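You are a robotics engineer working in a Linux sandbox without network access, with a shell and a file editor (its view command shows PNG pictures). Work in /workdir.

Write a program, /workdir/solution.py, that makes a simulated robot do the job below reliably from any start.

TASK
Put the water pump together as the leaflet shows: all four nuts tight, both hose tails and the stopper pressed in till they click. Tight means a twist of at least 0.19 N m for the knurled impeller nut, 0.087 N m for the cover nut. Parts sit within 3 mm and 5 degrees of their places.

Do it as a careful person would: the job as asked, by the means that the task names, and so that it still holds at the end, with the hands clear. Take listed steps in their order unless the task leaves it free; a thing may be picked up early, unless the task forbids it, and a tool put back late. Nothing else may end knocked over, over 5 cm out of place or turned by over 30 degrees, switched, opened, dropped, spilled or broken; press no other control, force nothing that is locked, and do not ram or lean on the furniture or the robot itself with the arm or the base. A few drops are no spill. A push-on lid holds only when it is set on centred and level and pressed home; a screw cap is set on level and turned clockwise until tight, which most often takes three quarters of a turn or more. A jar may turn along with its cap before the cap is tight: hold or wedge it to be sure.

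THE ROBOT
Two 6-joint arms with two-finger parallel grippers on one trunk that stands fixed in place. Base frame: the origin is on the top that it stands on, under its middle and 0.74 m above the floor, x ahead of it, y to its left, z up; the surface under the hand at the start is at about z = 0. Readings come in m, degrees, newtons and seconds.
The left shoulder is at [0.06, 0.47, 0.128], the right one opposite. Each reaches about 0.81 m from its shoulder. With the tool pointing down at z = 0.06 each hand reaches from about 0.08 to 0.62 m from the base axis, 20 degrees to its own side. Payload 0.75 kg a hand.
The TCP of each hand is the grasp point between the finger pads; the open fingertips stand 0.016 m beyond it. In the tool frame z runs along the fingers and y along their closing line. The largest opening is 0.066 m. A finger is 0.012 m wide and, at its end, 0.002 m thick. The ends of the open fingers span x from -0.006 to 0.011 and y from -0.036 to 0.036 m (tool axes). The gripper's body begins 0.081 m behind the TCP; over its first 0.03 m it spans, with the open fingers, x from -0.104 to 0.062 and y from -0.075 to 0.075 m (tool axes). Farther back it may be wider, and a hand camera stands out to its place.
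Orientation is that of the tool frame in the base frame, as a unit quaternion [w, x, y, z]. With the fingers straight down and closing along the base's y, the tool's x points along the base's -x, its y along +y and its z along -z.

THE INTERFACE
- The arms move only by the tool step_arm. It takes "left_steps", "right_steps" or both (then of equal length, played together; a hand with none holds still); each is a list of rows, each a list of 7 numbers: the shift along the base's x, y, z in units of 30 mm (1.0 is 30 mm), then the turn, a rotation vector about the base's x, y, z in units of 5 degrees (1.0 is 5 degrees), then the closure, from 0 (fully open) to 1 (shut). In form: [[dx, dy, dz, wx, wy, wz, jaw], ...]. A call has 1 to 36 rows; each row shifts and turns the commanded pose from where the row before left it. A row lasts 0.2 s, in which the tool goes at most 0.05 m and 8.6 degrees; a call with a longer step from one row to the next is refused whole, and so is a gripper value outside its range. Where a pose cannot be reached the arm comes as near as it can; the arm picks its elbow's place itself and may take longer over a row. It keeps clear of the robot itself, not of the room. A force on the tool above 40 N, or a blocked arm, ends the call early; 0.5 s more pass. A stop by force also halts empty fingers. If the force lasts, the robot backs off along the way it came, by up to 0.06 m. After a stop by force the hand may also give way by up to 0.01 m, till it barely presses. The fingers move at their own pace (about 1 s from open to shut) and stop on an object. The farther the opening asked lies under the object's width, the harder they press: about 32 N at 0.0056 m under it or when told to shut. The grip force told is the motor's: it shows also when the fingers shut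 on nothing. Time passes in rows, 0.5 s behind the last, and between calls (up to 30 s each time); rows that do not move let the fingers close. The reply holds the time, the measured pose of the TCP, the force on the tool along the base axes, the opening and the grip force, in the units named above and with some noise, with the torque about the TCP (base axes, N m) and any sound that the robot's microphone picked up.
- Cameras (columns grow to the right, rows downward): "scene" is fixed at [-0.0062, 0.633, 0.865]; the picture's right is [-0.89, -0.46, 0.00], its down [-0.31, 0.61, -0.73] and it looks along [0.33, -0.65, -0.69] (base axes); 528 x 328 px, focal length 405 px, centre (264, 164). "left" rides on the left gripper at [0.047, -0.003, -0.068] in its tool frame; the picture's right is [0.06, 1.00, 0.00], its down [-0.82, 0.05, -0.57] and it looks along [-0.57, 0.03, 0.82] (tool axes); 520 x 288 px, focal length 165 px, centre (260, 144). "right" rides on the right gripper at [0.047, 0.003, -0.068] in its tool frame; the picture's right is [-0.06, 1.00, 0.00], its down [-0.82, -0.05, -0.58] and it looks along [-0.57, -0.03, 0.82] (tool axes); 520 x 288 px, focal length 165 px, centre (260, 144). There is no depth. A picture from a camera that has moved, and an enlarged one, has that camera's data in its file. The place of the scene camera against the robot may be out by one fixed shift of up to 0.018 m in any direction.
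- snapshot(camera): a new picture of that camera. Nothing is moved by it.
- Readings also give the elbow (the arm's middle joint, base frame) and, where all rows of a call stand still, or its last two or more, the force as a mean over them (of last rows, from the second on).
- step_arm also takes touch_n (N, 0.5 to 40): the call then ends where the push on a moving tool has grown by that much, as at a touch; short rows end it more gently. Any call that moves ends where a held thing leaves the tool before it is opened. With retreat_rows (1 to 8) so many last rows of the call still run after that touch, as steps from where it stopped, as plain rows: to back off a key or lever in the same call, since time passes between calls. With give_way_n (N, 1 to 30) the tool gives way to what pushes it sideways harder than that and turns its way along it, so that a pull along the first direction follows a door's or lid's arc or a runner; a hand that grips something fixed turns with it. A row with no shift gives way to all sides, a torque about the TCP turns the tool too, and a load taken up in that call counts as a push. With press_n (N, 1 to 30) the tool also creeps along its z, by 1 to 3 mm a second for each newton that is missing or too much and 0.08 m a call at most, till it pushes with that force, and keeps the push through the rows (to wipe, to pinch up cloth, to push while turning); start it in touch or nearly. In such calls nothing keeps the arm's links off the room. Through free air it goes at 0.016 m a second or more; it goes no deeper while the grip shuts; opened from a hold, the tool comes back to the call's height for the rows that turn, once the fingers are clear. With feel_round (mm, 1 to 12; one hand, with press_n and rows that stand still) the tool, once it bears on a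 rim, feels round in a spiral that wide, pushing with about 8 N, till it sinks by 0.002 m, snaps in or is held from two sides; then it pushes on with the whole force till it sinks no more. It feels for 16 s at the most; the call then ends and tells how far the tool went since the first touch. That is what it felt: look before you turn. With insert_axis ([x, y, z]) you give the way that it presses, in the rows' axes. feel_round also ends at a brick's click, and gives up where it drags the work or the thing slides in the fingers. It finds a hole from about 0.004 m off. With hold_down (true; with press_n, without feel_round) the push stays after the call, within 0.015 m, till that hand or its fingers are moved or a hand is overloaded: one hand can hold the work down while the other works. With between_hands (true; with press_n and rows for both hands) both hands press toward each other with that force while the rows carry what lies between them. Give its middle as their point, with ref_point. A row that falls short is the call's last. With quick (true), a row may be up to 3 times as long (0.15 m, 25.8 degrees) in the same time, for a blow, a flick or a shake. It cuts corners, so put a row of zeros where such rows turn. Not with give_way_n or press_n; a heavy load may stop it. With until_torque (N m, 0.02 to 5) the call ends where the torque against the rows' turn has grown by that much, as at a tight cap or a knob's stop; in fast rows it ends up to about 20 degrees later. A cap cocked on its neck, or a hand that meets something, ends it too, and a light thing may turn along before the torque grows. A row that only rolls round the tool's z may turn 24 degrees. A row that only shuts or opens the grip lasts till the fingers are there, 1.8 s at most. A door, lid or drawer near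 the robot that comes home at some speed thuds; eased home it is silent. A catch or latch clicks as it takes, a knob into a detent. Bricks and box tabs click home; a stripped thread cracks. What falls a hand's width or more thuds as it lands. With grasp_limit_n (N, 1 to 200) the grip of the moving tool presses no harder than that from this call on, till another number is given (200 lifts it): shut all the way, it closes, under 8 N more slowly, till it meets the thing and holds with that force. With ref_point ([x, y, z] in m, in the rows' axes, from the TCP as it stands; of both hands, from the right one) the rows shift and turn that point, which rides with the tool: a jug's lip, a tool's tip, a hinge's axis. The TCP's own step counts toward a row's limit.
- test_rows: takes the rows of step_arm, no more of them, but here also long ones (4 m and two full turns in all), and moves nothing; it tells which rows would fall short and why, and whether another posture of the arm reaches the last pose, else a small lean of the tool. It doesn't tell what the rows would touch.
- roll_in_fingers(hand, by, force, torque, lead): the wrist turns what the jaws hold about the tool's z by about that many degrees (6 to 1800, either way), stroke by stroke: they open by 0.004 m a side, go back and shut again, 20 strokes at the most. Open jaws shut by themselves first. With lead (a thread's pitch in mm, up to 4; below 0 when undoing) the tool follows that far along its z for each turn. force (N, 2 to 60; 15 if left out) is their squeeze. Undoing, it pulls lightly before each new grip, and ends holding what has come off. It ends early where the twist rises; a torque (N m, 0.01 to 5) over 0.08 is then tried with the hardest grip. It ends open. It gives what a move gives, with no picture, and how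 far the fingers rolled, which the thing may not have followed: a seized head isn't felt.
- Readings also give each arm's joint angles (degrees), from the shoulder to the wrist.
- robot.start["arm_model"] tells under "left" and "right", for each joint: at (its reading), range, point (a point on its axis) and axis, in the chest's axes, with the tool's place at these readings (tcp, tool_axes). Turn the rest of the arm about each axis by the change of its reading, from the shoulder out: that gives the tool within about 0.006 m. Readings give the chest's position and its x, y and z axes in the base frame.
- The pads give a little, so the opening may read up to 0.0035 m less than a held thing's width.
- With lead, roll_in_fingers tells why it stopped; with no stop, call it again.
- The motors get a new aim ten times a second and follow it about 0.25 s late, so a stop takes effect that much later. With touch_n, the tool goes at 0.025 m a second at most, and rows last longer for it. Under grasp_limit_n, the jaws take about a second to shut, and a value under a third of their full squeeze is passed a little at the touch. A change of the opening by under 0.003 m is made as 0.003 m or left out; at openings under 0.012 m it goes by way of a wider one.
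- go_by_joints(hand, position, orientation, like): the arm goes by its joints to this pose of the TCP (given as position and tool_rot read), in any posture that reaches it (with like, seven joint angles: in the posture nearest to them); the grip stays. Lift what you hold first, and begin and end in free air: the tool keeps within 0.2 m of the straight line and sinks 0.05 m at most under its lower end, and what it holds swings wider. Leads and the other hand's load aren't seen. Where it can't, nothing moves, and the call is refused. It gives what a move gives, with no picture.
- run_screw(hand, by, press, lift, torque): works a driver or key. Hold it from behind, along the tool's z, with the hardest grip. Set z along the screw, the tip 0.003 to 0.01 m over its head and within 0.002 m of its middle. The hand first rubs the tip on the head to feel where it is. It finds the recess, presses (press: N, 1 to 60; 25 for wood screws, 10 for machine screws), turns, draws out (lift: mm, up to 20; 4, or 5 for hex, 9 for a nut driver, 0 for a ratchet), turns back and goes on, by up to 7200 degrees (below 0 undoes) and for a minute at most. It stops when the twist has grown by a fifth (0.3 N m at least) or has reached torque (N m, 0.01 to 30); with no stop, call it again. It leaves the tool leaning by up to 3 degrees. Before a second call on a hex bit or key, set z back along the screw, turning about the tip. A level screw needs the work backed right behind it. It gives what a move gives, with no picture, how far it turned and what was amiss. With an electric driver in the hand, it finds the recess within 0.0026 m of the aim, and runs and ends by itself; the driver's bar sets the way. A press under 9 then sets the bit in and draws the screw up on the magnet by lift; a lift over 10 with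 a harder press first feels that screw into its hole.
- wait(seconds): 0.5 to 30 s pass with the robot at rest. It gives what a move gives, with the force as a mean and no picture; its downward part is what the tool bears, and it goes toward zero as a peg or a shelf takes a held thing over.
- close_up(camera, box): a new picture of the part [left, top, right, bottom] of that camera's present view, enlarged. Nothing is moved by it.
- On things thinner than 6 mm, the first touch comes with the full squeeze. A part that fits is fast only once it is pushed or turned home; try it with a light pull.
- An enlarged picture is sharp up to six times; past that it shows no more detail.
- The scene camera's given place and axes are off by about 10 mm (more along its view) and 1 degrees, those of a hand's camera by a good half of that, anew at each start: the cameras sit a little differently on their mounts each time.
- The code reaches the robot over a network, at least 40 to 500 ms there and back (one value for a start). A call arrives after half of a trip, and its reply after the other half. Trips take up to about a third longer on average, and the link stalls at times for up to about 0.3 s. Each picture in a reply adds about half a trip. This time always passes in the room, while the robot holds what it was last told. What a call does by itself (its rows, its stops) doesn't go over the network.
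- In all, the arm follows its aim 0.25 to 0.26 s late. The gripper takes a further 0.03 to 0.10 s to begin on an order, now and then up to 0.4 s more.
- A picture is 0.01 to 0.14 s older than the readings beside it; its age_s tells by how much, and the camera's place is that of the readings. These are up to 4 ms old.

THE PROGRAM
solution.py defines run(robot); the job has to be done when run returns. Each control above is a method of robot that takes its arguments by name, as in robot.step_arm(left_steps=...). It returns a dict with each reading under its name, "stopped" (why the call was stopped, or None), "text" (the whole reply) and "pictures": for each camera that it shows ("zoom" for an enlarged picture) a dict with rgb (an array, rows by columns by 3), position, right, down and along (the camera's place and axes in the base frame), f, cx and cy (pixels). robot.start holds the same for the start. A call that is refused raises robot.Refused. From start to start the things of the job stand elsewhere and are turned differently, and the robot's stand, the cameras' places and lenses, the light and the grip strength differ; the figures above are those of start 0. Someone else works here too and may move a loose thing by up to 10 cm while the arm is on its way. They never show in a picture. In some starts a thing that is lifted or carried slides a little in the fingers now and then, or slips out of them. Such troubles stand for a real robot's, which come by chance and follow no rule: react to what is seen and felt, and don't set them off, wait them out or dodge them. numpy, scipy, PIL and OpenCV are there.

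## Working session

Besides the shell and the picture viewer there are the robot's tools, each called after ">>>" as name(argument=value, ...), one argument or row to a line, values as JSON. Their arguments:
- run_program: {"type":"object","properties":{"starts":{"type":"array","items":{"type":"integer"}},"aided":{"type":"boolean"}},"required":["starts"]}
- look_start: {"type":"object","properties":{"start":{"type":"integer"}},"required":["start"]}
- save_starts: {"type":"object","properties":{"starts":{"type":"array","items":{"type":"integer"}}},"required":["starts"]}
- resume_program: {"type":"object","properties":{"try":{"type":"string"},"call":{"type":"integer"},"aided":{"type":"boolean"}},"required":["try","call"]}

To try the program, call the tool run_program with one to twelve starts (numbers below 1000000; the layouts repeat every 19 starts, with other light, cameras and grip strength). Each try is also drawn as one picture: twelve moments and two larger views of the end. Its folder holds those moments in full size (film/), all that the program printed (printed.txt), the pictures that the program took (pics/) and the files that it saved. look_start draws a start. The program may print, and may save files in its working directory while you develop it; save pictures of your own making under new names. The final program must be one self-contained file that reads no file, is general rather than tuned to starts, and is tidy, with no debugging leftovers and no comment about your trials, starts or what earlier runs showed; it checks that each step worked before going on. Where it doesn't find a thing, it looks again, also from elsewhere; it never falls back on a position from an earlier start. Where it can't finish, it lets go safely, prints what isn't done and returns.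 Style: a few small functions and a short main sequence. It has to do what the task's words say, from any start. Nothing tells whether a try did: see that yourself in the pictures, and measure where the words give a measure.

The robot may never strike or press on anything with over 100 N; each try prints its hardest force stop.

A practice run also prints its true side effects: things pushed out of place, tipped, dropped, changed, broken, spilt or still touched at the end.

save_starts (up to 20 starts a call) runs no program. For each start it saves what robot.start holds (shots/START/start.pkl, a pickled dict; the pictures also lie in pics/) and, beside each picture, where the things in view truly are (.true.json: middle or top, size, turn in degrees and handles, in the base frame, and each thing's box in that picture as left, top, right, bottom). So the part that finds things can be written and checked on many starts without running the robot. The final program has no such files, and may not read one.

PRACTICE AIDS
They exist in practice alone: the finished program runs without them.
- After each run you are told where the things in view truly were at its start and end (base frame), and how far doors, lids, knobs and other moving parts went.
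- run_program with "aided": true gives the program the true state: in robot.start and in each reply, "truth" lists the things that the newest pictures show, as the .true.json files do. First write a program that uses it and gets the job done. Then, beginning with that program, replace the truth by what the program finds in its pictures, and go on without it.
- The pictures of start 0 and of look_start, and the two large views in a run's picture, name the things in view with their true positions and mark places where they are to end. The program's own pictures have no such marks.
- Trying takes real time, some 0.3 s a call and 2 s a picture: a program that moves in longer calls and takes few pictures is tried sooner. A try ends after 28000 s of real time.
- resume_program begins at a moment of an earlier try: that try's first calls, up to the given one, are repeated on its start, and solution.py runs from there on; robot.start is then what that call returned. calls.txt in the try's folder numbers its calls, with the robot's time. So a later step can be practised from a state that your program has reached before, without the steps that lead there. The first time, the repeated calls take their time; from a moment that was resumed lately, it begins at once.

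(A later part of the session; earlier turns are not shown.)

```bash
cd /workdir; cat src/f_look.py
```

```text
# ---------------------------------------------------------------- getting one's bearings

def viewpoints(bench, arm, point, distance, leans=range(-30, 46, 15)):
    """Free poses of the hand from which its camera sees the point clear of the fingers."""
    turn, lean, roll = np.array(list(product(range(-60, 61, 30), leans, range(-135, 136, 45)))).T
    T = leaning(bearing(point - arm.shoulder) + turn, lean, roll)
    T[:, :3, 3] = point - carry(T, [arm.lens[:3, 3]])[:, 0] - distance * (T[:, :3, :3] @ [-0.29, 0, 0.957])
    return T[(joint_room(arm.joints(T)) > 12) & (bench.room(arm, T, FULL_OPENING, load=True) > 0.02)]


def take_view(bench, point, distance, whim=0.0, slant=0, arms=None):
    """Brings a camera to where it sees the point past all else, at about this slant; with whim, from a chance side."""
    arms = arms or sorted(bench.arms, key=lambda arm: norm(arm.shoulder - point) + whim * RNG.normal() / 20)
    for farther, arm in product((0, 0.03, 0.07), arms):
        poses = viewpoints(bench, arm, point, distance + farther)
        if len(poses):
            sight = (poses @ arm.lens)[:, :3, 3] - point
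            free = bench.clearance((point + sight[:, None] * np.linspace(0.3, 0.9, 8)[:, None]).reshape(-1, 3))
            cost = np.abs(angle(sight, UP) - slant) / 10 + np.abs(arm.joints(poses) - arm.q).sum(1) / 150 + whim * RNG.normal(size=len(poses))
            bench.go(arm, poses[np.argmin(cost - 200 * free.reshape(len(poses), -1).min(1).clip(max=0.03))])
            if arm.width < 0.06 and not arm.held:
                arm.open(FULL_OPENING)
            return arm
    raise Failed("there is no place to look from")


def look_down(bench, point, radius, distance, **how):
    """A picture of the ball round a point, from above."""
    return take_view(bench, point, distance, **how).view(point, radius)


def look(bench, arm, thing, T=None, margin=0.008):
    """A close-up of a thing, with all that may hide it as screens."""
    T = thing.T if T is None else T
    view = arm.view(carry(T, thing.shape.middle), thing.shape.radius + margin)
    view.screens = [s for s in bench.solids([thing]) if norm(s[1][:3, 3] - T[:3, 3]) < 0.2]
    if arm.held and arm.held is not thing:
        view.screens.append((arm.held.shape, arm.hand @ arm.hold))
    return view


def patches(view, mask, height):
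    """The connected patches of a mask, the largest first: (area in square mm, place on that level, mask)."""
    mask = cv2.morphologyEx(mask.astype(np.uint8), cv2.MORPH_OPEN, np.ones((3, 3)))
    count, labels, stats, centres = cv2.connectedComponentsWithStats(cv2.morphologyEx(mask, cv2.MORPH_CLOSE, np.ones((5, 5))))
    places = view.on_plane(centres, height)
    areas = stats[:, 4] * (carry(inv(view.T), places)[:, 2] / view.f / MM) ** 2
    return [(areas[i], places[i], labels == i) for i in np.argsort(-areas) if i > 0 and areas[i] > 40]


def sight_motor(view, T, turns):
    """Seeks the motor widely round pose T; gives its pose and the share of its edges that were found."""
    reach = view.f * 0.06 / norm(T[:3, 3] - view.T[:3, 3])
    fits = [fit([view], MOTOR, start, doubt(10, 15, 6, 6), reaches=(16, 10, 6, 4, 3))
            for start in scan(view, MOTOR, np.array([rise(h) @ T @ spin(a) for a in turns for h in (-0.02, 0, 0.02)]), reach)[:12]]
    return max(fits, key=itemgetter(1))


def fit_trims(bench):
    """Fits both arms' trims, and the motor's place on the board, to all sightings of the motor."""
    spread = np.r_[np.tile([2.5] * 5 + [3, 3, 3, 1.5, 1.5, 3, 6, 6, 6], 2), 50, 50, 10]

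    def motor(x):
        return nudge(bench.motor.T, [x[28], x[29], 0, 0, 0, x[30]])

    def misses(x):
        rows = [x / spread]
        for arm, trim in zip(bench.arms, (x[:14], x[14:28])):
            if arm.sightings:
                q, seen = map(np.array, zip(*arm.sightings))
                rows.append((gap(arm.hands(q, trim) @ arm.lens @ seen, motor(x)) / np.repeat([0.3, 0.12], 3)).ravel())
        return np.concatenate(rows)
    x = least_squares(misses, np.r_[bench.arms[0].trim, bench.arms[1].trim, 0, 0, 0], loss="soft_l1", f_scale=2).x
    bench.arms[0].trim, bench.arms[1].trim, bench.motor.T = x[:14], x[14:28], motor(x)


def find_motor(bench):
    """Looks at each large blue thing till one is the motor."""
    for y, arm in product((0, -0.15, 0.15, -0.3, 0.3), bench.arms):
        with suppress(Failed):
            view = look_down(bench, np.array([0.3, y, 0.1]), 1, 0.33, arms=[arm])
            for area, place, _ in patches(view, view.tints == BLUE, FLANGE_TOP):
                if area > 2500 and 0.1 < place[0] < 0.55 and abs(place[1]) < 0.4:
                    near = look_down(bench, place, 0.11, 0.25, arms=[arm])
                    T, share = sight_motor(near, pose(place), range(0, 120, 10))
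                    if share > 0.55:
                        bench.motor.T = pose([*T[:2, 3], FLANGE_TOP]) @ spin(bearing(T[:2, 0]))
                        arm.sightings.append((near.q, inv(near.T) @ T))
                        return fit_trims(bench)
    raise Failed("the motor is not to be seen")


def calibrate(bench, arm):
    """Looks at the motor from several sides, and learns from that where the hand truly is."""
    motor, tried = bench.motor, []
    for _ in range(16):
        wide = len(arm.sightings) < 3
        poses = viewpoints(bench, arm, motor.middle, 0.22 if wide else 0.16, leans=(0, 20, 40))
        if tried:
            unlike = norm((arm.joints(poses)[:, None] - tried) * [2, 2, 2, 1, 1, 0.7], axis=2).min(1)
            bench.go(arm, poses[np.argsort(unlike)[int(len(poses) * RNG.uniform(0.85, 0.99))]])
        else:
            bench.go(arm, arm.nearest(poses))
        tried.append(arm.q)
        view = look(bench, arm, motor, margin=0.035 if wide else 0)
        T, share = sight_motor(view, motor.T, range(-16, 17, 8)) if wide else best_fit(
            [view], MOTOR, motor.T, doubt(3, 3, 1, 1.5), tries=10, reaches=WIDE)
        if share > 0.55:
            arm.sightings.append((view.q, inv(view.T) @ T))
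            fit_trims(bench)
        if len(arm.sightings) >= 8:
            return
    raise Failed(f"the {arm.side} camera does not find the motor")


def find_leaflet(bench, views):
    """The box that the leaflet fills: it leans back from the nearest edge of the large white patch behind the motor."""
    points = np.zeros((0, 3))
    for view in views:
        ground = carry(inv(bench.site), view.on_plane(view.grid(1), BOARD_TOP).reshape(-1, 3)).reshape(*view.tints.shape, 3)
        light = view.tone.mean(2) > 1.08 * np.median(view.tone.mean(2)[view.tints <= WOOD])
        behind = (np.abs(ground[..., 0] - 0.3) < 0.2) & (np.abs(ground[..., 1]) < 0.45)
        for area, _, mask in patches(view, (view.tints == GREY) & light & behind, BOARD_TOP):
            if area > 6000:
                points = np.r_[points, ground[mask]]
    if not len(points):
        raise Failed("the leaflet is not to be seen")
    near = np.percentile(points[:, 0], 0.2)
    sides = np.percentile(points[points[:, 0] < near + 0.025, 1], [0, 100])
    return bench.site @ pose([near, sides.mean(), BOARD_TOP], [0, 24, 0]), (0.1, 0, 0.15), (0.1, np.ptp(sides) / 2 + 0.01, 0.16)


def get_bearings(bench):
    """Learns the hands' true poses, and finds the motor, the way it faces and the leaflet."""
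    for arm in bench.arms:
        bench.travel(arm, np.array([np.copysign(25, arm.shoulder[1]), -8, 102, 0, 78, 0]))
        arm.learn_lens()
    find_motor(bench)
    for arm in bench.arms:
        calibrate(bench, arm)
    views = [look_down(bench, bench.motor.T[:3, 3] + [0.07, 0, -0.05], 1, 0.33, arms=[arm]) for arm in bench.arms[::-1]]
    for view in views:
        view.screens = bench.solids()
    bench.motor.T = max(bench.motor.T @ spin(np.arange(0, 360, 120)),
                        key=lambda T: sum(fit([view], MOTOR_FOOT, T, doubt(3, 2, 0.5, 1), reaches=(6, 4, 3))[1] for view in views))
    bench.site = pose(bench.motor.T[:3, 3] * [1, 1, 0]) @ spin((bearing(bench.motor.T[:2, 0]) + 45) % 90 - 45)
    views += [look_down(bench, carry(bench.site, [0.13, y, 0.06]), 1, 0.3, slant=25) for y in (0.27, -0.27)]
    bench.leaflet = find_leaflet(bench, views)


# ---------------------------------------------------------------- finding the parts

LIKELY, SURE = 0.36, 0.5     # picture scores
Blob = namedtuple("Blob", "area place mask tints")


def open_ground(bench, view, margin=0.003):
    """The pixels at which the camera sees the ground past the fingers and all known things."""
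    px = view.grid(4)
    free = view.shows(view.on_plane(px.reshape(-1, 2), 0.02))
    for height in (0.005, 0.014, 0.022, 0.03, 0.045, 0.06, 0.08, 0.1, 0.13):
        free[free] = bench.clearance(view.on_plane(px.reshape(-1, 2)[free], height)) > margin
    return cv2.resize(free.reshape(px.shape[:2]).astype(np.uint8), view.size, interpolation=cv2.INTER_NEAREST) > 0


def blobs(view, free):
    """The patches that have a sharp outline, as stains in the wood have not, and are no label on the blue cover."""
    spans = [(cv2.dilate(view.tone, np.ones((n, n))) - cv2.erode(view.tone, np.ones((n, n)))).max(2) for n in (4, 11)]
    found = []
    for tints in ([GREY], [BLUE], [RED], [*range(RED + 1, len(TINTS))]):
        for area, place, mask in patches(view, np.isin(view.tints, tints) & free, 0.02):
            border = cv2.morphologyEx(mask.astype(np.uint8), cv2.MORPH_GRADIENT, np.ones((3, 3))) > 0
            step, sharpness = np.percentile([spans[0][border], spans[0][border] / (spans[1][border] + 1)], 80, axis=1)
            if step > 18 and sharpness > 0.5 and np.mean(view.tints[border & ~mask] == BLUE) < 0.5:
                found.append(Blob(area, place, mask, tints))
    return sorted(found, key=lambda blob: -blob.area)


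def suspects(bench, view, blob):
    """The loose parts that may be this blob, by its colour and size."""
    tint = np.bincount(view.tints[blob.mask]).argmax()
    return [t for t in bench.things if not t.mounted and 0.04 < blob.area / (np.pi * (t.shape.radius / MM) ** 2) < 1.6
            and max(PAINTS[paint][tint] for paint in t.shape.paint if paint != "any") >= 0.6]


def resting_poses(thing, view, place):
    """The ways in which the thing may rest so that its middle shows where the place does."""
    shape, around = thing.shape, ray(np.arange(0, 360, 10))
    x, y = np.clip(view.pixels(place + around * (shape.radius + 0.008)), 0, view.size - 1).astype(int).T
    board, wood = (view.tints[y, x] == tint for tint in (BOARD, WOOD))
    ways = [(0, floor) for floor, seen in ((BOARD_TOP, board.sum() > 2), (0, wood.sum() > 2)) if seen] or [(0, BOARD_TOP)]
    outward = ray(bearing(around[wood].sum(0) - around[board].sum(0)))
    poses = []
    for tilt in thing.tilts:
        slopes = [] if len(ways) < 2 else [18] if tilt == 90 else [a for a in (11, 22, 35, 50) if a * shape.radius < 1.3]
        yaws = range(0, 360, 10) if tilt == 90 or shape is COVER else [0]
        for yaw, roll, (slope, floor) in product(yaws, shape.rolls[::2] if tilt == 90 else shape.rolls,
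                                                 ways + [(a, 0) for a in slopes] + [(0, 2 * BOARD_TOP)] * (shape is GASKET)):
            T = pose(turn=np.cross(UP, outward) * slope) @ spin(yaw) @ pose(turn=[0, tilt, 0]) @ spin(roll) @ pose(-shape.middle)
            poses.append(pose(view.on_plane(view.pixels(place), floor - carry(T, shape.fixed[0])[:, 2].min())) @ T)
    return np.array(poses)


def rate(view, thing, blob, resting, start):
    """Fits the thing to the blob; gives its score and pose. One of the wrong size would seem to float or sink."""
    shape = thing.shape
    T, share = fit([view], shape, start, doubt(3, 2, 5, 8), reaches=(9, 6, 4, 3))
    if thing.period > 15:
        turns = np.arange(0, 120, 3) if shape is GASKET else np.arange(-9, 10, 3)
        T = max(T @ spin(turns), key=lambda T: view.match(shape, T, 3)[3].mean())
        T, share = fit([view], shape, T, doubt(3, 2, 5, 8), reaches=(6, 4, 3))
    paint, covered = likeness(view, shape, T, blob.mask)
    shown, afloat = view.shows(carry(T, shape.fixed[0])).mean(), carry(T - resting, shape.middle)[2]
    return share * paint * shown * covered ** 0.5 / (1 + (afloat / 0.007) ** 4), T, resting


def recognise(view, thing, blob):
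    """How well the thing explains the blob, and at which pose."""
    reach = view.f * (0.006 + 0.35 * thing.shape.radius) / norm(blob.place - view.T[:3, 3])
    poses = scan(view, thing.shape, scan(view, thing.shape, resting_poses(thing, view, blob.place), reach)[:60], reach / 3)
    best = max((rate(view, thing, blob, T, T) for T in poses[:12]), key=itemgetter(0))
    for _ in range(25):
        if 0.2 < best[0] < 0.6:
            best = max(best, rate(view, thing, blob, best[2], nudge(best[1], RNG.normal(size=6) * doubt(1.5, 1, 5, 5))), key=itemgetter(0))
    return best[:2]


def examine(bench, blob, whim):
    """Takes a close look at the whole of a blob; gives score and pose for each shape that it may well be."""
    radius = 0
    for _ in range(3):
        radius, first = max(radius, 0.025 + np.sqrt(blob.area) * 0.55 * MM), blob
        view = look_down(bench, blob.place, radius, 0.13 + radius, whim=whim)
        close = norm(view.on_plane(view.grid(1), 0.02) - blob.place, axis=2) < radius / 2
        blob = next((b for b in blobs(view, open_ground(bench, view)) if b.tints == first.tints and close[b.mask].any()), None)
        if blob is None:
            return {}
        if not (blob.mask[[6, -7]].any() or blob.mask[:, [6, -7]].any() or blob.area > 3 * first.area):
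            break
    view.screens = [s for s in bench.solids() if norm(s[1][:3, 3] - blob.place) < 0.2]
    find = {shape: recognise(view, t, blob) for shape, t in {t.shape: t for t in suspects(bench, view, blob)}.items()}
    return {shape: result for shape, result in find.items() if result[0] > max(0.25, 0.8 * best_score(find))}


def best_score(find):
    return max((score for score, _ in find.values()), default=0)


def assign(wanted, finds):
    """Shares the finds out among the wanted parts so that they fit best as a whole."""
    scores = np.array([[find.get(thing.shape, [0])[0] for find in finds] for thing in wanted])
    for thing in wanted:
        thing.score, thing.T = 0, None
    for i, j in zip(*linear_sum_assignment(scores * (scores > LIKELY), maximize=True)):
        if scores[i, j] > LIKELY:
            wanted[i].score, wanted[i].T = finds[j][wanted[i].shape]


def note_board(bench, view, free):
    """Adds the picture's board and wood to those seen before, and fits the board's rectangle to them."""
    px = view.grid(6).reshape(-1, 2)
    x, y = px.astype(int).T
    points, tints = view.on_plane(px, BOARD_TOP), view.tints[y, x]
    keep = free[y, x] & (tints <= WOOD) & (angle(view.T[:3, 3] - points, UP) < 50)
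    bench.ground = np.r_[bench.ground, np.c_[carry(inv(bench.site), points)[:, :2], 1 - 2 * tints][keep]]
    low, high = np.full(2, -1.0), np.full(2, 1.0)
    for axis in (0, 1, 0, 1):
        strip = bench.ground[(bench.ground[:, 1 - axis] > low[1 - axis]) & (bench.ground[:, 1 - axis] < high[1 - axis])]
        strip = strip[np.argsort(strip[:, axis])]
        total = np.cumsum(strip[:, 2])
        if (strip[:, 2] > 0).sum() < 300:
            return
        last = np.argmax(total - np.minimum.accumulate(total))
        low[axis], high[axis] = strip[[total[:last + 1].argmin(), last], axis]
    bench.board = bench.site, (*(low + high) / 2, 0), (*(high - low) / 2, BOARD_TOP)


def note_clutter(bench, views):
    """Fills what else lies on the board, such as the gasket's rest and the nut driver, with balls."""
    balls = []
    for view in views:
        px = view.grid(1)
        ground = view.on_plane(px.reshape(-1, 2), BOARD_TOP)
        inside = (np.abs(carry(inv(bench.site), ground) - bench.board[1]) < np.array(bench.board[2]) - [0.008, 0.008, -1]).all(1)
        inside &= angle(view.T[:3, 3] - ground, UP) < 45
        mask = ~np.isin(view.tints, (BOARD, RED)) & inside.reshape(px.shape[:2]) & open_ground(bench, view, 0.002)
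        depth = cv2.distanceTransform(np.pad(mask.astype(np.uint8), 1), cv2.DIST_L2, 5)[1:-1, 1:-1]
        for pixel, size in zip(*[a[(depth > 3) & (depth > cv2.dilate(depth, np.ones((5, 5))) - 0.3)] for a in (px, depth)]):
            radius = min(size * carry(inv(view.T), view.on_plane(pixel, 0.02))[2] / view.f, 0.017)
            ball = np.r_[view.on_plane(pixel, BOARD_TOP + max(radius, 0.01)), radius]
            if radius > 0.003 and norm(np.reshape(balls, (-1, 4)) - ball, axis=1).min(initial=1) > 0.7 * radius:
                balls.append(ball)
    balls = np.reshape(balls, (-1, 4))
    bench.balls = balls[bench.clearance(balls[:, :3], [t for t in bench.things if t.shape is GASKET]) > balls[:, 3] + 0.006]


def tiles(bench, places, whim):
    """Looks at these places of the table in their order, as many at a time as a picture shows."""
    while len(places := places[(bench.clearance(places + 0.01 * UP) > 0.004) & (places[:, 0] > 0)]):
        spot = places[norm(places - places[0], axis=1) < 0.11].mean(0)
        try:
            view = look_down(bench, spot if bench.clearance(spot[None] + 0.05 * UP) > 0.02 else places[0], 0.085, 0.21, whim=whim)
        except Failed:
            places = places[norm(places - places[0], axis=1) > 0.05]
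            continue
        free = open_ground(bench, view)
        note_board(bench, view, free)
        yield view, [blob for blob in blobs(view, free) if angle(view.T[:3, 3] - blob.place, UP) < 55 and suspects(bench, view, blob)]
        seen = np.pad(cv2.erode(np.pad(free.astype(np.uint8), 1), np.ones((21, 21)))[1:-1, 1:-1], 1)
        x, y = np.clip(view.pixels(places) + 1, 0, view.size + 1).astype(int).T
        places = places[1:][((seen[y, x] == 0) | (angle(view.T[:3, 3] - places, UP) > 50))[1:]]


def sweep(bench, wanted, near=None, whim=0.0):
    """Seeks the wanted parts round a place, or all over the board; if need be, also farther off. Gives the pictures."""
    local = np.array(list(product(np.arange(-0.28, 0.3, 0.02), np.arange(-0.52, 0.53, 0.02), [BOARD_TOP])))
    places, views, finds, examined = carry(bench.site, local), [], [], np.zeros((0, 3))
    order = local @ [0.3, 1, 0] if near is None else norm((places - near)[:, :2], axis=1)
    inner = (np.abs(local[:, :2]) < [0.19, 0.41]).all(1) if near is None else order < 0.15
    for zone, enough in ((inner, 1 if near is None else SURE), (~inner, LIKELY)):
        pictures = tiles(bench, places[zone][np.argsort(order[zone])], whim)
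        while min(thing.score for thing in wanted) < enough and (tile := next(pictures, None)):
            views.append(tile[0])
            for blob in tile[1]:
                if norm(examined - blob.place, axis=1).min(initial=1) > 0.015 and bench.clearance(blob.place[None]) > 0.003:
                    examined = np.r_[examined, [blob.place]]
                    with suppress(Failed):
                        finds.append(examine(bench, blob, whim))
                        if 0 < best_score(finds[-1]) < SURE:
                            finds[-1] = max(finds[-1], examine(bench, blob, whim + 2), key=best_score)
                    assign(wanted, finds)
    return views


def survey(bench, whim=0.0):
    """Finds all loose parts anew, and what else lies on the board."""
    loose, bench.balls = [thing for thing in bench.things if not thing.mounted], np.zeros((0, 4))
    assign(loose, [])
    note_clutter(bench, sweep(bench, loose, whim=whim))


def find_again(bench, thing, near):
    """Seeks a part that is not where it was, more than once and from other sides."""
    if thing.T is None:
        sweep(bench, [thing], near)
    for whim in (1, 2):
        if thing.T is None:
            survey(bench, whim)
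    if thing.T is None:
        raise GiveUp(f"the {thing.name} is not to be found")
```

```bash
cd /workdir; cat src/g_handle.py src/h_main.py
```

```text
# ---------------------------------------------------------------- choosing a grip

STANDOFF, LIFT, PLAY = 0.045, 0.035, 0.005
Way = namedtuple("Way", "arm approach grip opening spot")


def access(bench, thing, poses, grips, gape, offsets):
    """Rates each arm and grip on the part at each pose, with the hand lifted and drawn back by each of the offsets."""
    T, widths = poses[None] @ grips[:, None], np.minimum(thing.span(grips) + gape, FULL_OPENING)
    lean, skew = angle(T[..., :3, 2], -UP), np.abs(T[..., 2, 1])
    strain = np.array([norm(T[..., :2, 3] - arm.shoulder[:2], axis=-1) - thing.stretch for arm in bench.arms]).clip(0) / 0.025
    merits = np.where((lean < 72) & (skew < 0.45), -(lean / 40) ** 2 - 8 * skew, -np.inf) - strain ** 2
    for (arm, merit), (lift, back), width in product(zip(bench.arms, merits), offsets, set(widths)):
        free = (merit > -np.inf) & (widths == width)[:, None]
        merit[free] += bench.merit(arm, rise(lift) @ T[free] @ rise(-back), width, [thing])
    return merits


def at_rest(bench, thing, T, grips, gape):
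    """For each arm, grip and symmetry: how well the part can be taken from pose T, or laid there."""
    height = bench.floor(carry(T, thing.shape.fixed[0])).min()
    poses = rise(-height * (height < 0.005)) @ T @ thing.symmetries()
    return access(bench, thing, poses, grips, gape, [(0, 0), (0, STANDOFF), (LIFT, 0)])


def at_seat(bench, thing, grips):
    """For each arm, grip and spin: how well the part can be put on."""
    merits = access(bench, thing, thing.place @ thing.spins, grips, 0.004, [(thing.let_go * MM, 0), ((thing.entry + 30) * MM, 0)])
    lean = angle(grips[:, :3, 2], -UP)[:, None]
    return merits - np.where(lean > thing.lean + 1, np.inf, (lean / 45) ** 3)


def free_spots(bench, thing):
    """Chance poses in which the part may rest on a free piece of board or table; half of them lie between the arms."""
    (_, middle, half), radius = bench.board, thing.shape.radius
    over_edge = (np.abs(bench.ground - middle) - half)[:, :2].max(1)
    ground = RNG.permutation(bench.ground[over_edge * bench.ground[:, 2] < -0.9 * radius])[:6000]
    places = carry(bench.site, np.c_[ground[:, :2], (ground[:, 2] > 0) * BOARD_TOP])
    places = places[(bench.clearance(places + 0.018 * UP, [thing]) > min(radius + 0.02, 0.066)) & (np.abs(places[:, 1]) < 0.5)]
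    shared = places[np.argsort(np.max([norm(places - arm.shoulder, axis=1) for arm in bench.arms], 0))]
    for place in np.reshape(list(zip(shared[:240:4], places)), (-1, 3)):
        T = spin(RNG.uniform(0, 360)) @ pose(turn=[0, RNG.choice(thing.tilts), 0]) @ pose(-thing.shape.middle)
        yield pose(place - carry(T, thing.shape.fixed[0])[:, 2].min() * UP) @ T


def ways_to_take(bench, thing):
    """The merits of all grips on the part where it lies, with the fingers' gape and slew that its corner allows."""
    best = None
    for rank, (gape, slew) in enumerate([(12, 0), (12, 15), (12, -15), (8, 0), (14, 28), (14, -28), (5, 0)]):
        grips, cost = thing.grips(slew)
        merits = at_rest(bench, thing, thing.T, grips, gape * MM) - cost[:, None] - rank / 2
        if best is None or merits.max() > best[0].max():
            best = merits, gape * MM, slew
        if merits.max() > -8:
            break
    return best


def plan(bench, thing, whim):
    """The best way to take the part; with a spot to lay it on, if that is the better way to its seat."""
    (grips, cost), (take, gape, slew) = thing.grips(), ways_to_take(bench, thing)
    seats = at_seat(bench, thing, grips)
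    takes, gives = take.max(2) + whim * RNG.normal(size=len(cost)), seats.max(2)
    options, useful = [((takes + gives).max(), takes + gives, None)], np.maximum(takes, gives).max(0) > -np.inf
    for T in free_spots(bench, thing):
        if options[0][0] > -14 or sum(option[0] > -25 for option in options) > 10:
            break
        there = np.full(take.shape, -np.inf)
        there[:, useful] = at_rest(bench, thing, T, grips[useful], 0.012)
        first, second = takes + there.max(2), max((there.max(2) - cost + gives).max(), -40)
        unsteady = abs(angle(T[:3, 2], UP) - thing.tilts[0]) > 1
        options.append((second + first.max() / 3 - 4 * unsteady, first, T @ thing.symmetries()[there.argmax(2)]))
    best, merit, spots = max(options, key=itemgetter(0))
    if best == -np.inf:
        raise Failed(f"no hand can take the {thing.name}")
    arm, k = np.unravel_index(merit.argmax(), merit.shape)
    thing.T, thing.seat = thing.T @ thing.symmetries()[take[arm, k].argmax()], thing.seat @ thing.spins[seats[arm, k].argmax()]
    return Way(bench.arms[arm], thing.grips(slew)[0][k], grips[k], thing.span(grips[k]) + gape, None if spots is None else spots[arm, k])


# ---------------------------------------------------------------- picking and placing

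def sight(bench, arm, thing, spread, tries):
    """The thing's pose in a close-up from where the hand is, and the share of its edges that were found."""
    view = look(bench, arm, thing, margin=1.5 * spread[0] * MM + 0.002)
    if thing is arm.held:
        thing.T = arm.hand @ arm.hold
    reach = view.f * spread[0] * MM / norm(thing.middle - view.T[:3, 3])
    reaches, rolls = [r for r in (24, 16, 10) if r < 2 * reach] + [6, 4, 3], thing.shape.rolls
    T, share = max((best_fit([view], thing.shape, thing.T @ spin(a), spread, tries=tries // len(rolls), reaches=reaches)
                    for a in rolls), key=itemgetter(1))
    return T, share * (thing.mounted or thing is arm.held or likeness(view, thing.shape, T)[0] > 0.35)


def locate(bench, arm, thing, spread):
    """Looks where exactly the thing is, and seeks it more widely if it shows poorly there. The pump moves as one."""
    T, share = sight(bench, arm, thing, spread, 24)
    if share < 0.45:
        wider = sight(bench, arm, thing, 3 * spread, 72)
        T, share = wider if wider[1] > share + 0.08 or share < 0.38 else (T, share)
    if share < 0.38:
        raise Failed(f"the {thing.name} is not where it should be")
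    if thing.period <= 15:
        T = pose((T - thing.T)[:3, 3]) @ aligned(thing.T, T[:3, 2])
    change = T @ inv(thing.T)
    for moved in [t for t in [bench.motor, *bench.things] if t.mounted] if thing.mounted else [thing]:
        moved.T = change @ moved.T


def locate_base(bench, arm, thing, spread=doubt(3, 0.7, 0.3, 1)):
    """Looks where the part's seat is. The cover shows better than the studs, but has some play on them."""
    locate(bench, arm, thing.landmark or thing.base, spread)
    if thing.landmark:
        T, share = sight(bench, arm, thing.base, doubt(1.2, 0.1, 0.05, 0.3), 16)
        thing.base.T = T if share > 0.55 else thing.base.T


def check_hold(bench, arm, spread=doubt(3, 2, 5, 3)):
    """Sees how the part sits in the fingers."""
    thing = arm.held
    if not arm.holding:
        raise Failed(f"the {thing.name} is not in the fingers")
    thing.T = arm.hand @ arm.hold
    locate(bench, arm, thing, spread)
    arm.hold = inv(arm.hand) @ thing.T


def pick(bench, thing, way):
    """Takes the part, after two looks on the way there, and lifts it."""
    arm, way.arm.adrift = way.arm, True
    arm.open(way.opening)
    bench.go(arm, thing.T @ way.approach @ rise(-STANDOFF))
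    locate(bench, arm, thing, doubt(5, 3, 3, 5))
    arm.arrive(thing.T @ way.approach @ rise(-0.02), within=(arm.width - thing.span(way.grip)) / 4 / MM, depth=4)
    locate(bench, arm, thing, doubt(3, 2, 2, 2))
    arm.arrive(thing.T @ way.approach, within=0.7, depth=1)
    arm.shut(thing.force)
    arm.held, arm.hold, arm.source = thing, inv(arm.hand) @ thing.T @ way.approach @ inv(way.grip), arm.hand
    arm.glide(rise(LIFT) @ arm.hand, 5)
    check_hold(bench, arm)


def touch_down(arm, way, beyond=3.5):
    """Lowers the hand onto what should lie so many mm below, with a light push, or till it is well beyond that."""
    level = arm.hand[2, 3] / MM - way
    for push, force in zip((way - 1, 3, 2, 2, 2, 2, 2), (9, 9, 9, 6, 5, 4, 3)):
        arm.sink(push)
        if arm.hand[2, 3] / MM < level - beyond or arm.force[2] > force:
            break


def release(arm):
    """Lets go, and draws the hand up and a little back."""
    thing = arm.held
    thing.T = arm.hand @ arm.hold
    arm.relax()
    arm.open(thing.span(inv(arm.hold)) + (0.004 if thing.let_go else 0.007))
    arm.held = None
    arm.glide(rise(0.025) @ arm.hand @ rise(-0.005), 5)


def set_down(bench, arm, T):
    """Lays the held part on the table, with the hand at pose T."""
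    bench.go(arm, rise(LIFT) @ T)
    arm.arrive(rise(0.005) @ T, within=3, depth=2.5)
    touch_down(arm, gap(T, arm.hand)[2])
    release(arm)


def fetch(bench, thing, whim):
    """Gets the part into a hand that can put it on."""
    for _ in range(4):
        way = plan(bench, thing, whim)
        pick(bench, thing, way)
        if way.spot is None:
            return way.arm
        set_down(bench, way.arm, way.spot @ inv(way.arm.hold))
    raise Failed(f"the {thing.name} does not come to lie well")


def line_up(bench, arm, thing):
    """Brings the held part over its seat, and looks at both. The cover hides the motor, which is seen from beside it."""
    def over(height):
        return thing.place @ rise((thing.entry + height) * MM) @ inv(arm.hold)
    if thing.shape is COVER:
        aside = pose(ray(np.arange(0, 360, 20)) * 0.11) @ over(35)
        seen = carry(inv(aside @ arm.lens), [thing.base.middle])[:, 0]
        aside = aside[(bench.merit(arm, aside, arm.width) > -np.inf) & (np.abs(seen[:, 1] / seen[:, 2]) < 0.5)]
        bench.go(arm, min(aside, key=lambda T: norm(T[:3, 3] - arm.shoulder)))
        locate_base(bench, arm, thing, doubt(3, 0.3, 0.15, 1))
    bench.go(arm, over(30))
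    arm.glide(over(15))
    check_hold(bench, arm)
    if thing.shape is not COVER:
        locate_base(bench, arm, thing)


def probe(bench, arm, thing, shift):
    """Sets the held part down lightly, so many mm off where its seat seems to be; tells whether it went in."""
    slope = arm.rates(arm.hold)[1, :3]
    hover = pose((shift + 4 * slope / slope[2]) * MM) @ thing.place @ rise(thing.entry * MM)
    arm.arrive(hover @ inv(arm.hold), arm.hold, 0.3, 1.8)
    touch_down(arm, gap(thing.place, arm.hand @ arm.hold)[2] - thing.entry, thing.bite + 1)
    if gap(thing.place, arm.hand @ arm.hold)[2] < thing.entry - thing.bite:
        check_hold(bench, arm, doubt(1, 1, 3, 2))
    off = gap(thing.place, arm.hand @ arm.hold)
    return off[2] < thing.entry - thing.bite and norm(off[:2]) < 4


def put_on(bench, arm, thing):
    """Threads the held part onto its seat, as far as it goes with a light push, and lets go.

    A camera tells depth poorly, so the tries are spread along its line of sight."""
    for tries, depth in enumerate([-0.5, -1.5, 0.5, -2.5, 1.5, 0, -1, 1, -2, -3] * 3):
        if tries % 5 == 0:
            line_up(bench, arm, thing)
        way = (arm.hand @ arm.hold)[:3, 3] - (arm.hand @ arm.lens)[:3, 3]
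        way = way / norm(way) * [1, 1, 0]
        if probe(bench, arm, thing, depth * way * norm(way) ** 2 + RNG.normal(size=3) * [1, 1, 0] * min(tries / 15, 0.6)):
            for level in [*np.arange(thing.entry - 10, thing.let_go + 1, -9), thing.let_go - 1]:
                goal = thing.place @ rise(level * MM) @ inv(arm.hold)
                goal[:2, 3] = arm.hand[:2, 3]
                if gap(goal, arm.hand)[2] > 3 and arm.glide(goal, 3)[2] < -4:
                    break
            thing.mounted = True
            return release(arm)
        arm.glide(thing.place @ rise((thing.entry + 15) * MM) @ inv(arm.hold), 3)
    raise Failed(f"the {thing.name} does not go on")


# ---------------------------------------------------------------- making fast

def see_on_seat(bench, arm, thing):
    """Looks how a part that was put on stands over its seat; it may be cocked."""
    view = look(bench, arm, thing, thing.place @ rise(thing.entry * MM / 2), thing.entry * MM / 3 + 0.003)
    T, share = max((fit([view], thing.shape, thing.place @ rise(h * MM) @ spin(a), doubt(0.7, 2, 1.5, 4), reaches=(10, 6, 4, 3))
                    for h in np.arange(-1, thing.entry + 3, 1.5) for a in thing.shape.rolls), key=itemgetter(1))
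    for _ in range(3):
        if share < 0.6:
            T, share = best_fit([view], thing.shape, T, doubt(1.5, 2, 8, 4), tries=25, reaches=(10, 6, 4, 3))
    if share < 0.5 or norm(gap(thing.place, T)[:2]) > 6:
        raise Failed(f"the {thing.name} is not on the pump")
    thing.T = T


def inspect(bench, thing):
    """Takes a slanting look at a part that was put on. If it shows from no side, it has come off."""
    for whim in (0, 2, 3, 4):
        arm = take_view(bench, carry(thing.place, thing.shape.middle), 0.15, whim, slant=45)
        with suppress(Failed):
            locate_base(bench, arm, thing)
            return see_on_seat(bench, arm, thing)
    thing.mounted = False
    raise Failed(f"the {thing.name} is not on the pump")


def close_in(bench, arm, thing, hand):
    """Brings the hand, given in the part's frame, over a part that was put on. Gives its pose for the part when home."""
    bench.go(arm, thing.place @ rise(thing.height * MM + 0.045) @ hand)
    locate_base(bench, arm, thing)
    arm.arrive(thing.place @ rise(thing.height * MM + 0.03) @ hand, depth=4)
    with suppress(Failed):
        see_on_seat(bench, arm, thing)
    return pose((thing.middle - carry(thing.place, thing.shape.middle)) * [1, 1, 0]) @ thing.place @ hand


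def stroke_plan(bench, nut):
    """The arm, the hand's pose on the nut in the middle of a stroke, and the stroke's angle that turn it best."""
    rolls, options = np.arange(0, 360, 4), []
    for arm, (heading, lean) in product(bench.arms, [(0, 0), *product(range(0, 360, 30), (5, 10, 15, 20))]):
        off_axis = arm.frames(arm.trim)[1][:3, 3] * [0.5, 0.5, 0]
        T = rise(nut.thread.height * MM) @ leaning(heading, lean, rolls) @ pose(off_axis + [0, 0, 0.003])
        merit = bench.merit(arm, nut.place @ T, nut.width + PLAY, [nut])
        for half in range(4, 9):
            worst = np.min([np.roll(merit, i) for i in range(-half, half + 1)], 0)
            options.append((worst.max() + min(half, 6) + half / 5 - lean / 5, arm, T[worst.argmax()], 8 * half))
    best = max(options, key=itemgetter(0))
    if best[0] == -np.inf:
        raise Failed(f"no hand has room to turn the {nut.name}")
    return best[1:]


def turn(arm, nut, rows, force):
    """Plays rows that end with the nut in the fingers; gives the twist."""
    arm.play(rows, grasp_limit_n=force)
    if arm.width < 0.7 * nut.width:
        raise Failed(f"the fingers have slipped off the {nut.name}")
    return arm.twist


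def new_grip(arm, nut, back):
    return arm.jaw_row(nut.width + PLAY) + arm.level_rows() + arm.roll_rows(-back) + arm.jaw_row(0)


def tighten(arm, nut, stroke):
    """Turns the nut on in small steps with the hardest grip; tells whether three strokes have met its twist."""
    turned, firm = stroke, []
    while len(firm) < 20 and sum(firm[-4:]) < 3:
        twists = [turn(arm, nut, new_grip(arm, nut, turned) + arm.roll_rows(8), 200)]
        while len(twists) < stroke / 8 and twists[-1] < 1.35 * nut.thread.twist:
            twists.append(turn(arm, nut, arm.roll_rows(8), 200))
        turned = 8 * len(twists)
        firm.append(max(twists) > nut.thread.twist)
    arm.play(arm.jaw_row(nut.width + PLAY) + arm.roll_rows(stroke / 2 - turned))
    return sum(firm[-4:]) >= 3


def screw(bench, nut):
    """Runs a nut that stands on its thread down by short strokes; tells whether it then got tight."""
    arm, middle, stroke = stroke_plan(bench, nut)
    arm.open(nut.width + 0.015)
    home = close_in(bench, arm, nut, middle)
    arm.open(nut.width + PLAY + 0.002)
    arm.arrive(home, within=0.7)
    arm.play(arm.roll_rows(stroke / 2))
    for _ in range(int(nut.height / nut.thread.pitch * 360 / stroke)):
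        turn(arm, nut, new_grip(arm, nut, stroke) + arm.roll_rows(stroke), nut.thread.grip)
    tight = tighten(arm, nut, stroke)
    arm.glide(rise(0.035) @ home, 5)
    return tight


def press_plan(bench, thing):
    """The arm, and the pose of its fingertips on the part, that press it most squarely."""
    top, opening = np.multiply(thing.top, MM)
    heading, lean = np.array(list(product(range(0, 360, 15), (0, 8, -8, 16, -16, 24, -24, 32, -32)))).T
    tips = rise(top) @ leaning(heading, lean) @ pose(np.outer(-4 * np.sign(lean), [MM, 0, 0]))
    merits = [sum(bench.merit(arm, thing.place @ rise(h) @ tips, opening, [thing, bench.motor]) for h in (0, thing.height * MM + 0.04))
              - np.abs(lean) / 4 for arm in bench.arms]
    if np.max(merits) == -np.inf:
        raise Failed(f"no hand has room to press the {thing.name}")
    which, best = np.unravel_index(np.argmax(merits), np.shape(merits))
    return bench.arms[which], tips[best]


def press(bench, thing):
    """Pushes a part home with the fingertips, giving way sideways; tells whether it clicked or the push was firm."""
    arm, tips = press_plan(bench, thing)
    arm.open(thing.top[1] * MM)
    home = close_in(bench, arm, thing, tips)
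    aim, force, clicks = (thing.height + 4) * UP, np.zeros(3), arm.clicks
    arm.arrive(pose(aim * MM) @ home, within=0.8, depth=2.5)
    with suppress(HeldUp):
        while force[2] < 33 and aim[2] > -35 and arm.clicks == clicks:
            aim += np.r_[0.12 * force[:2] * (force[2] > 10), -np.clip((35 - force[2]) / 3.5, 1, 6)]
            arm.glide(pose(aim * MM) @ home, 2)
            force = arm.force
    arm.glide(rise(thing.height * MM + 0.035) @ home, 3)
    return aim[2] > -35


def secure(bench, thing):
    """Screws or presses a part that was put on till it sits on its seat, and fast if it has to be."""
    fast = not (thing.thread or thing.tight_fit)
    for tries in range(5):
        inspect(bench, thing)
        if fast and thing.height < thing.slack + 0.3 * max(tries - 1, 0):
            return
        fast = (screw if thing.thread else press)(bench, thing)
    raise Failed(f"the {thing.name} does not go home")



# ---------------------------------------------------------------- the job

def come_clear(bench, arm):
    """After a mishap: draws the hand up from what it is near, and lays back what it still holds."""
    arm.relax()
    if not arm.holding:
        if arm.held:
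            arm.held.T, arm.held = arm.hand @ arm.hold, None
        arm.open(arm.width + 0.005)
    with suppress(Failed):
        for _ in range(5):
            if bench.room(arm, arm.hand, arm.width, load=True)[0] < 0.012:
                arm.glide(rise(0.015) @ arm.hand @ rise(-0.003), 3)
    if arm.held:
        set_down(bench, arm, arm.source)


def install(bench, thing, troubles):
    """Fetches one part, puts it on and makes it fast; after a mishap, looks where it is and tries again."""
    near = bench.motor.middle
    for attempt in range(10):
        try:
            if not thing.mounted:
                find_again(bench, thing, near)
                put_on(bench, fetch(bench, thing, whim=min(attempt / 3, 2)), thing)
            return secure(bench, thing)
        except troubles as trouble:
            reason, slipped = trouble, any(arm.held and not arm.holding for arm in bench.arms)
            for arm in bench.arms:
                with suppress(troubles):
                    come_clear(bench, arm)
            if slipped and norm(gap(thing.place, thing.T)[:2]) < 10:
                thing.mounted = True
            if not thing.mounted and thing.T is not None:
                near, thing.T, thing.score = thing.middle, None, 0
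    raise Failed(reason)


def run(robot):
    bench, troubles = Bench(robot), (Failed, robot.Refused, ValueError)
    to_do = list(bench.things)
    try:
        get_bearings(bench)
        survey(bench)
        while to_do:
            install(bench, to_do[0], troubles)
            to_do.pop(0)
    except (GiveUp, *troubles) as trouble:
        print(f"Stopped, as {trouble}. Not done: {', '.join(thing.name for thing in to_do)}.")
    for arm in bench.arms:
        with suppress(GiveUp, *troubles):
            come_clear(bench, arm)
            bench.park(arm)
```

```bash
cd /workdir; cat dev/harness.py; cat dev/build.py; ls runs | tail -32; ls runs/046_start57; ls /tmp/*.py; df -h /workdir /tmp | cat
```

```text
np.set_printoptions(precision=1,suppress=True,linewidth=200)
cv2.setNumThreads(1)
TN={'motor':'pump motor','ceramic ring':'ceramic seal ring','shaft seal':'sprung shaft seal','impeller':'brass impeller','impeller nut':'knurled impeller nut','gasket':'pump gasket','cover':'pump cover','cover nut':'cover nut','black hose tail':'black hose tail','orange hose tail':'orange hose tail','stopper':'priming stopper','strainer':'inlet strainer'}
class D: n=0; t=0; depth=0; trace=[]; calls=[]; shots=[]; view=None; truth=[]; bench=None; stat={}; t0=time.time(); fails=[]; used=[]; sounds=[]
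def LOG(*a): D.trace.append('%4d %s%s'%(D.n,' '*D.depth,' '.join(str(x) for x in a)))
class Abort(BaseException): pass
class Skip(Abort): pass
MAXCALLS,MAXREAL,MAXPART=2600,5400,400; D.n0=0
class Counted:
    def __init__(s,r,start): s.r=r; s.start=start; s.Refused=r.Refused
    def __getattr__(s,k):
        f=getattr(s.r,k)
        def call(**kw):
            if D.n>MAXCALLS or time.time()-D.t0>MAXREAL: raise Abort
            if D.n-D.n0>MAXPART: D.n0=D.n; raise Skip
            D.n+=1; out=f(**kw); D.t=out.get('t',D.t)
            if out.get('stopped'): LOG('STOP',k,out['stopped'])
            if k=='close_up': D.truth=out.get('truth') or []
            else:
                side='left' if 'left_steps' in kw or kw.get('hand')=='left' else 'right'
                D.calls.append((D.n,D.t,side,*[out[side+'_'+x] for x in('position','tool_rot','force','torque','width')]))
                ex=[l for l in out['text'].split('\n') if l.strip() and not l.startswith(('left_','right_','chest','t:','truth','left joints','right joints','stopped','stops so far'))]
                if k=='go_by_joints': D.stat['anchor']=D.stat.get('anchor',0)+1
                if ex and k!='go_by_joints': LOG('TEXT',' / '.join(ex)[:200],'')
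            return out
        return call
SHAPES={id(v):k for k,v in list(globals().items()) if isinstance(v,Shape)}
_view=Arm.view
def view_(s,*a):
    v=_view(s,*a); v.rec=dict(n=D.n,side=s.side,jpg=cv2.imencode('.jpg',v.rgb[...,::-1],[cv2.IMWRITE_JPEG_QUALITY,90])[1],f=v.f,cx=v.centre[0]+.5,cy=v.centre[1]+.5,T=v.T,q=v.q,hand=s.hand,fingers=v.fingers,fits={},truth=[{k:t[k] for k in('name','centre','yaw','tilt')} for t in D.truth if 'centre' in t],tag='')
    D.shots.append(v.rec); D.view=v; return v
Arm.view=view_
_fit=fit
def fit(views,shape,*a,**k):
    T,s=_fit(views,shape,*a,**k); r=views[0].rec; nm=SHAPES.get(id(shape))
    if nm and s>=r['fits'].get(nm,(0,0))[1]: r['fits'][nm]=(T,s); r['screens']=[(SHAPES[id(x)],y) for x,y in views[0].screens]
    return T,s
def true_off(th,T):
    c=[t for t in D.truth if t['name']==TN[th.name.rstrip('123 ')]]
    if not c or th.name=='motor': return ''
    m=carry(T,th.shape.middle); t=min(c,key=lambda t:norm(m-t['centre'])); return 'true%s tilt %d/%d'%(np.round((t['centre']-m)*1e3).astype(int),t['tilt'],angle(T[:3,2],UP))
def show(x):
    if isinstance(x,Thing): return x.name
    if isinstance(x,Arm): return x.side[0]
    if isinstance(x,Blob): return f'{x.place[:2]*1e3} {x.area:.0f} {x.tints[0]}'
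    if isinstance(x,(float,np.floating)): return '%.3g'%x
    if isinstance(x,(int,bool,np.bool_)): return str(x)
    if isinstance(x,np.ndarray) and x.shape==(3,): return str(x*(1e3 if 0<np.abs(x).max()<.7 and x[2]!=0 else 1))
    return ''
def wrap(name,after=None,block=False,owner=None):
    f=getattr(owner,name) if owner else globals().get(name)
    if not f: return
    def g(*a,**k):
        head=name+' '+' '.join(filter(None,map(show,a))); D.stat[name]=D.stat.get(name,0)+1
        if block: LOG(head); D.depth+=1
        n0=len(D.calls)
        try: r=f(*a,**k)
        except Exception as e:
            if not hasattr(e,'seen'):
                e.seen=1; LOG('!!',name,repr(e)); D.fails.append(f'{D.n}:{name}')
                if not isinstance(e,(Failed,GiveUp)): LOG(traceback.format_exc()[-900:])
            raise
        finally: D.depth-=block
        D.used=D.calls[n0:]
        if after:
            t=after(r,*a)
            if t is not None: LOG('=' if block else head,t)
        return r
    setattr(owner,name,g) if owner else globals().update({name:g})
def _sight(r,b,a,th,*x):
    D.view.rec['tag']=f'{th.name} {r[1]:.2f}'; return f'{r[1]:.2f} {gap(th.T,r[0])[:5]} {true_off(th,r[0])}'
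def _seat(r,b,a,th,*x):
    s=max(f[1] for f in D.view.rec['fits'].values()); D.view.rec['tag']=f'seat {th.name} {s:.2f}'; return f'{s:.2f} {gap(th.place,th.T)[:5]} {true_off(th,th.T)}'
def _rec(r,v,th,blob):
    if r[0]<.3: return
    v.rec['tag']+=f' {th.name[:9]} {r[0]:.2f}'; return f'{r[0]:.2f} {carry(r[1],th.shape.middle)*1e3} {true_off(th,r[1])}'
def _plan(w,b,th,*x): return f"{w.arm.side} lean {angle((th.T@w.grip)[:3,2],-UP):.0f}/{angle(((th.place if w.spot is None else w.spot)@w.grip)[:3,2],-UP):.0f} tip {w.grip[:3,3]*1e3} open {w.opening*1e3:.0f}{' slew'*(not np.allclose(w.approach,w.grip))}{'' if w.spot is None else ' RELAY %s'%(w.spot[:3,3]*1e3)}"
wrap('sight',_sight); wrap('see_on_seat',_seat); wrap('recognise',_rec); wrap('plan',_plan)
wrap('probe',lambda r,b,a,th,s:f'{r} {gap(th.place,a.hand@a.hold)[:5]-[0,0,th.entry,0,0]} F{a.force}')
wrap('arrive',lambda r,a,T,p=np.eye(4),*x:f'{gap(a.hand@p,T@p)[:3]} x{len(D.used)}',owner=Arm); wrap('shut',lambda r,a,*x:'%.1f'%(a.width*1e3),owner=Arm)
wrap('touch_down',lambda r,a,*x:' '.join('%.1f/%.0f'%(c[3][2]*1e3,c[5][2]) for c in D.used))
wrap('tighten',lambda r,a,*x:f'{r} '+' '.join('%d'%round(100*c[6][2]) for c in D.used)[-260:],True)
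wrap('press',lambda r,*x:f'{r} '+' '.join('%.1f/%.0f'%(c[3][2]*1e3,c[5][2]) for c in D.used[-14:]),True)
wrap('screw',lambda r,*x:f'{r} z '+' '.join('%.0f'%(c[3][2]*1e3) for c in D.used[::3]),True); wrap('stroke_plan',lambda r,*x:f'{r[0].side} lean {angle(r[1][:3,2],-UP):.0f} stroke {r[2]}'); wrap('press_plan',lambda r,*x:f'{r[0].side} lean {angle(r[1][:3,2],-UP):.0f}'); wrap('sight_motor',lambda r,*x:'%.2f'%r[1])
wrap('get_bearings',lambda r,b:f"motor {b.motor.T[:3,3]*1e3} yaw {bearing(b.motor.T[:2,0]):.1f} leaflet {carry(inv(b.site),b.leaflet[0][:3,3])*1e3} {b.leaflet[2][1]:.3f} trims {b.arms[0].trim} {b.arms[1].trim}",True)
wrap('note_clutter',lambda r,b,*x:f"balls {len(b.balls)} board {np.array(b.board[1])*1e3} {np.array(b.board[2])*1e3} scores {[round(float(t.score),2) for t in b.things]}")
for _n in 'pick put_on set_down secure sweep examine come_clear line_up release inspect calibrate'.split(): wrap(_n,None,True)
for _n in 'locate check_hold find_again fetch turn take_view find_leaflet find_motor'.split(): wrap(_n)
wrap('travel',owner=Bench); wrap('line',owner=Arm); wrap('play',owner=Arm); wrap('learn_lens',owner=Arm)
def checkpoint(b,tag):
    A=[{k:(v.name if isinstance(v,Thing) else v) for k,v in vars(a).items() if k not in('robot','reply','other')} for a in b.arms]
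    st=dict(n=D.n,arms=A,things={t.name:{k:getattr(t,k) for k in('T','mounted','score')} for t in [b.motor,*b.things]},
            rest={k:v for k,v in vars(b).items() if k not in('arms','motor','things')},rng=RNG.bit_generator.state)
    st['rest']['ground']=st['rest']['ground'][::8].astype(np.float32)
    pickle.dump(st,open(f'ck_{tag}.pkl','wb')); LOG('CK',tag,'t',D.t,'real',int(time.time()-D.t0)); dump(False)
def restore(b,st):
    by={t.name:t for t in [b.motor,*b.things]}
    for k,v in st['things'].items(): vars(by[k]).update(v)
    for a,d in zip(b.arms,st['arms']): vars(a).update(d); a.held=by.get(a.held)
    vars(b).update(st['rest']); D.n=st['n']; RNG.bit_generator.state=st['rng']
def dump(all=True):
    open('trace.txt','w').write('\n'.join(D.trace)+'\n')
    if all:
        for i in range(0,len(D.shots),400): pickle.dump(D.shots[i:i+400],open(f'shots{i//400}.pkl','wb'))
        pickle.dump(D.calls,open('log.pkl','wb'))
_install,_bearings,_survey,_run=install,get_bearings,survey,run
SUMMARY=[]; SKIP=set(); UNTIL=99; D.skip=0
def get_bearings(b):
    D.bench=b
    if CK: restore(b,CK); SKIP.update(t.name for t in b.things if t.mounted); D.skip=bool(b.board); D.n0=D.n
    else: _bearings(b); checkpoint(b,'cal')
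def survey(b,*a,**k):
    if not D.skip: _survey(b,*a,**k)
    D.skip=0
def install(b,th,*a):
    i=b.things.index(th)
    if th.name in SKIP or i>UNTIL: return
    D.n0=D.n; checkpoint(b,str(i)); LOG('####',th.name); D.stat.clear(); D.fails.clear()
    try: _install(b,th,*a)
    except (Skip,Failed):
        SUMMARY.append('SKIP'); LOG('SKIPPED')
        if i in(4,5): raise Abort
        for arm in b.arms:
            with suppress(Failed): come_clear(b,arm)
    finally: SUMMARY.append(f"{i}:"+''.join(f"{c}{D.stat[k]}" for c,k in zip('kpPs',('pick','probe','press','screw')) if D.stat.get(k,0)>(c=='k'))+(f'!{len(D.fails)}'*bool(D.fails)))
def run(robot):
    try: _run(Counted(robot,START0 if CK else robot.start))
    except Abort: SUMMARY.append('ABORT')
    except Exception: LOG(traceback.format_exc()); print(traceback.format_exc()[-400:])
    print(' '.join(SUMMARY),'real',int(time.time()-D.t0)); LOG('SUMMARY',*SUMMARY); dump()
# usage: build.py final | build.py dev [ck.pkl|-] [extra.py]
import sys,glob,base64,zlib,pickle
src=''.join(open(f).read() for f in sorted(glob.glob('/workdir/src/*.py')))
if sys.argv[1]=='dev':
    ck='None'
    if len(sys.argv)>2 and sys.argv[2]!='-':
        raw=open(sys.argv[2],'rb').read(); ck='pickle.loads(zlib.decompress(base64.b64decode(%r)))'%base64.b64encode(zlib.compress(raw)); print('resume at call',pickle.loads(raw)['n'])
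    src+=open('/workdir/dev/start0.py').read()+'\nCK=%s\n'%ck+open('/workdir/dev/harness.py').read()
    for f in sys.argv[3:]: src+=open(f).read() if f.endswith('.py') else f+'\n'
compile(src,'solution.py','exec'); open('/workdir/solution.py','w').write(src); print(len(src.splitlines()),'lines')
043_start4
043_start6
044_start39
044_start40
044_start41
044_start43
044_start45
044_start46
044_start47
044_start48
045_start57
045_start58
045_start59
045_start60
045_start61
045_start62
045_start64
045_start66
045_start68
045_start70
045_start73
045_start75
046_start57
046_start58
046_start59
046_start60
046_start61
046_start62
046_start64
046_start66
046_start70
046_start73
calls.txt
ck_cal.pkl
film.png
log.pkl
printed.txt
shots0.pkl
solution.py
trace.txt
/tmp/a.py
/tmp/e.py
/tmp/main.py
/tmp/smoke.py
/tmp/t.py
/tmp/x.py
Filesystem      Size  Used Avail Use% Mounted on
/dev/vda        252G  2.2G   80G   3% /
/dev/vda        252G  2.2G   80G   3% /
```

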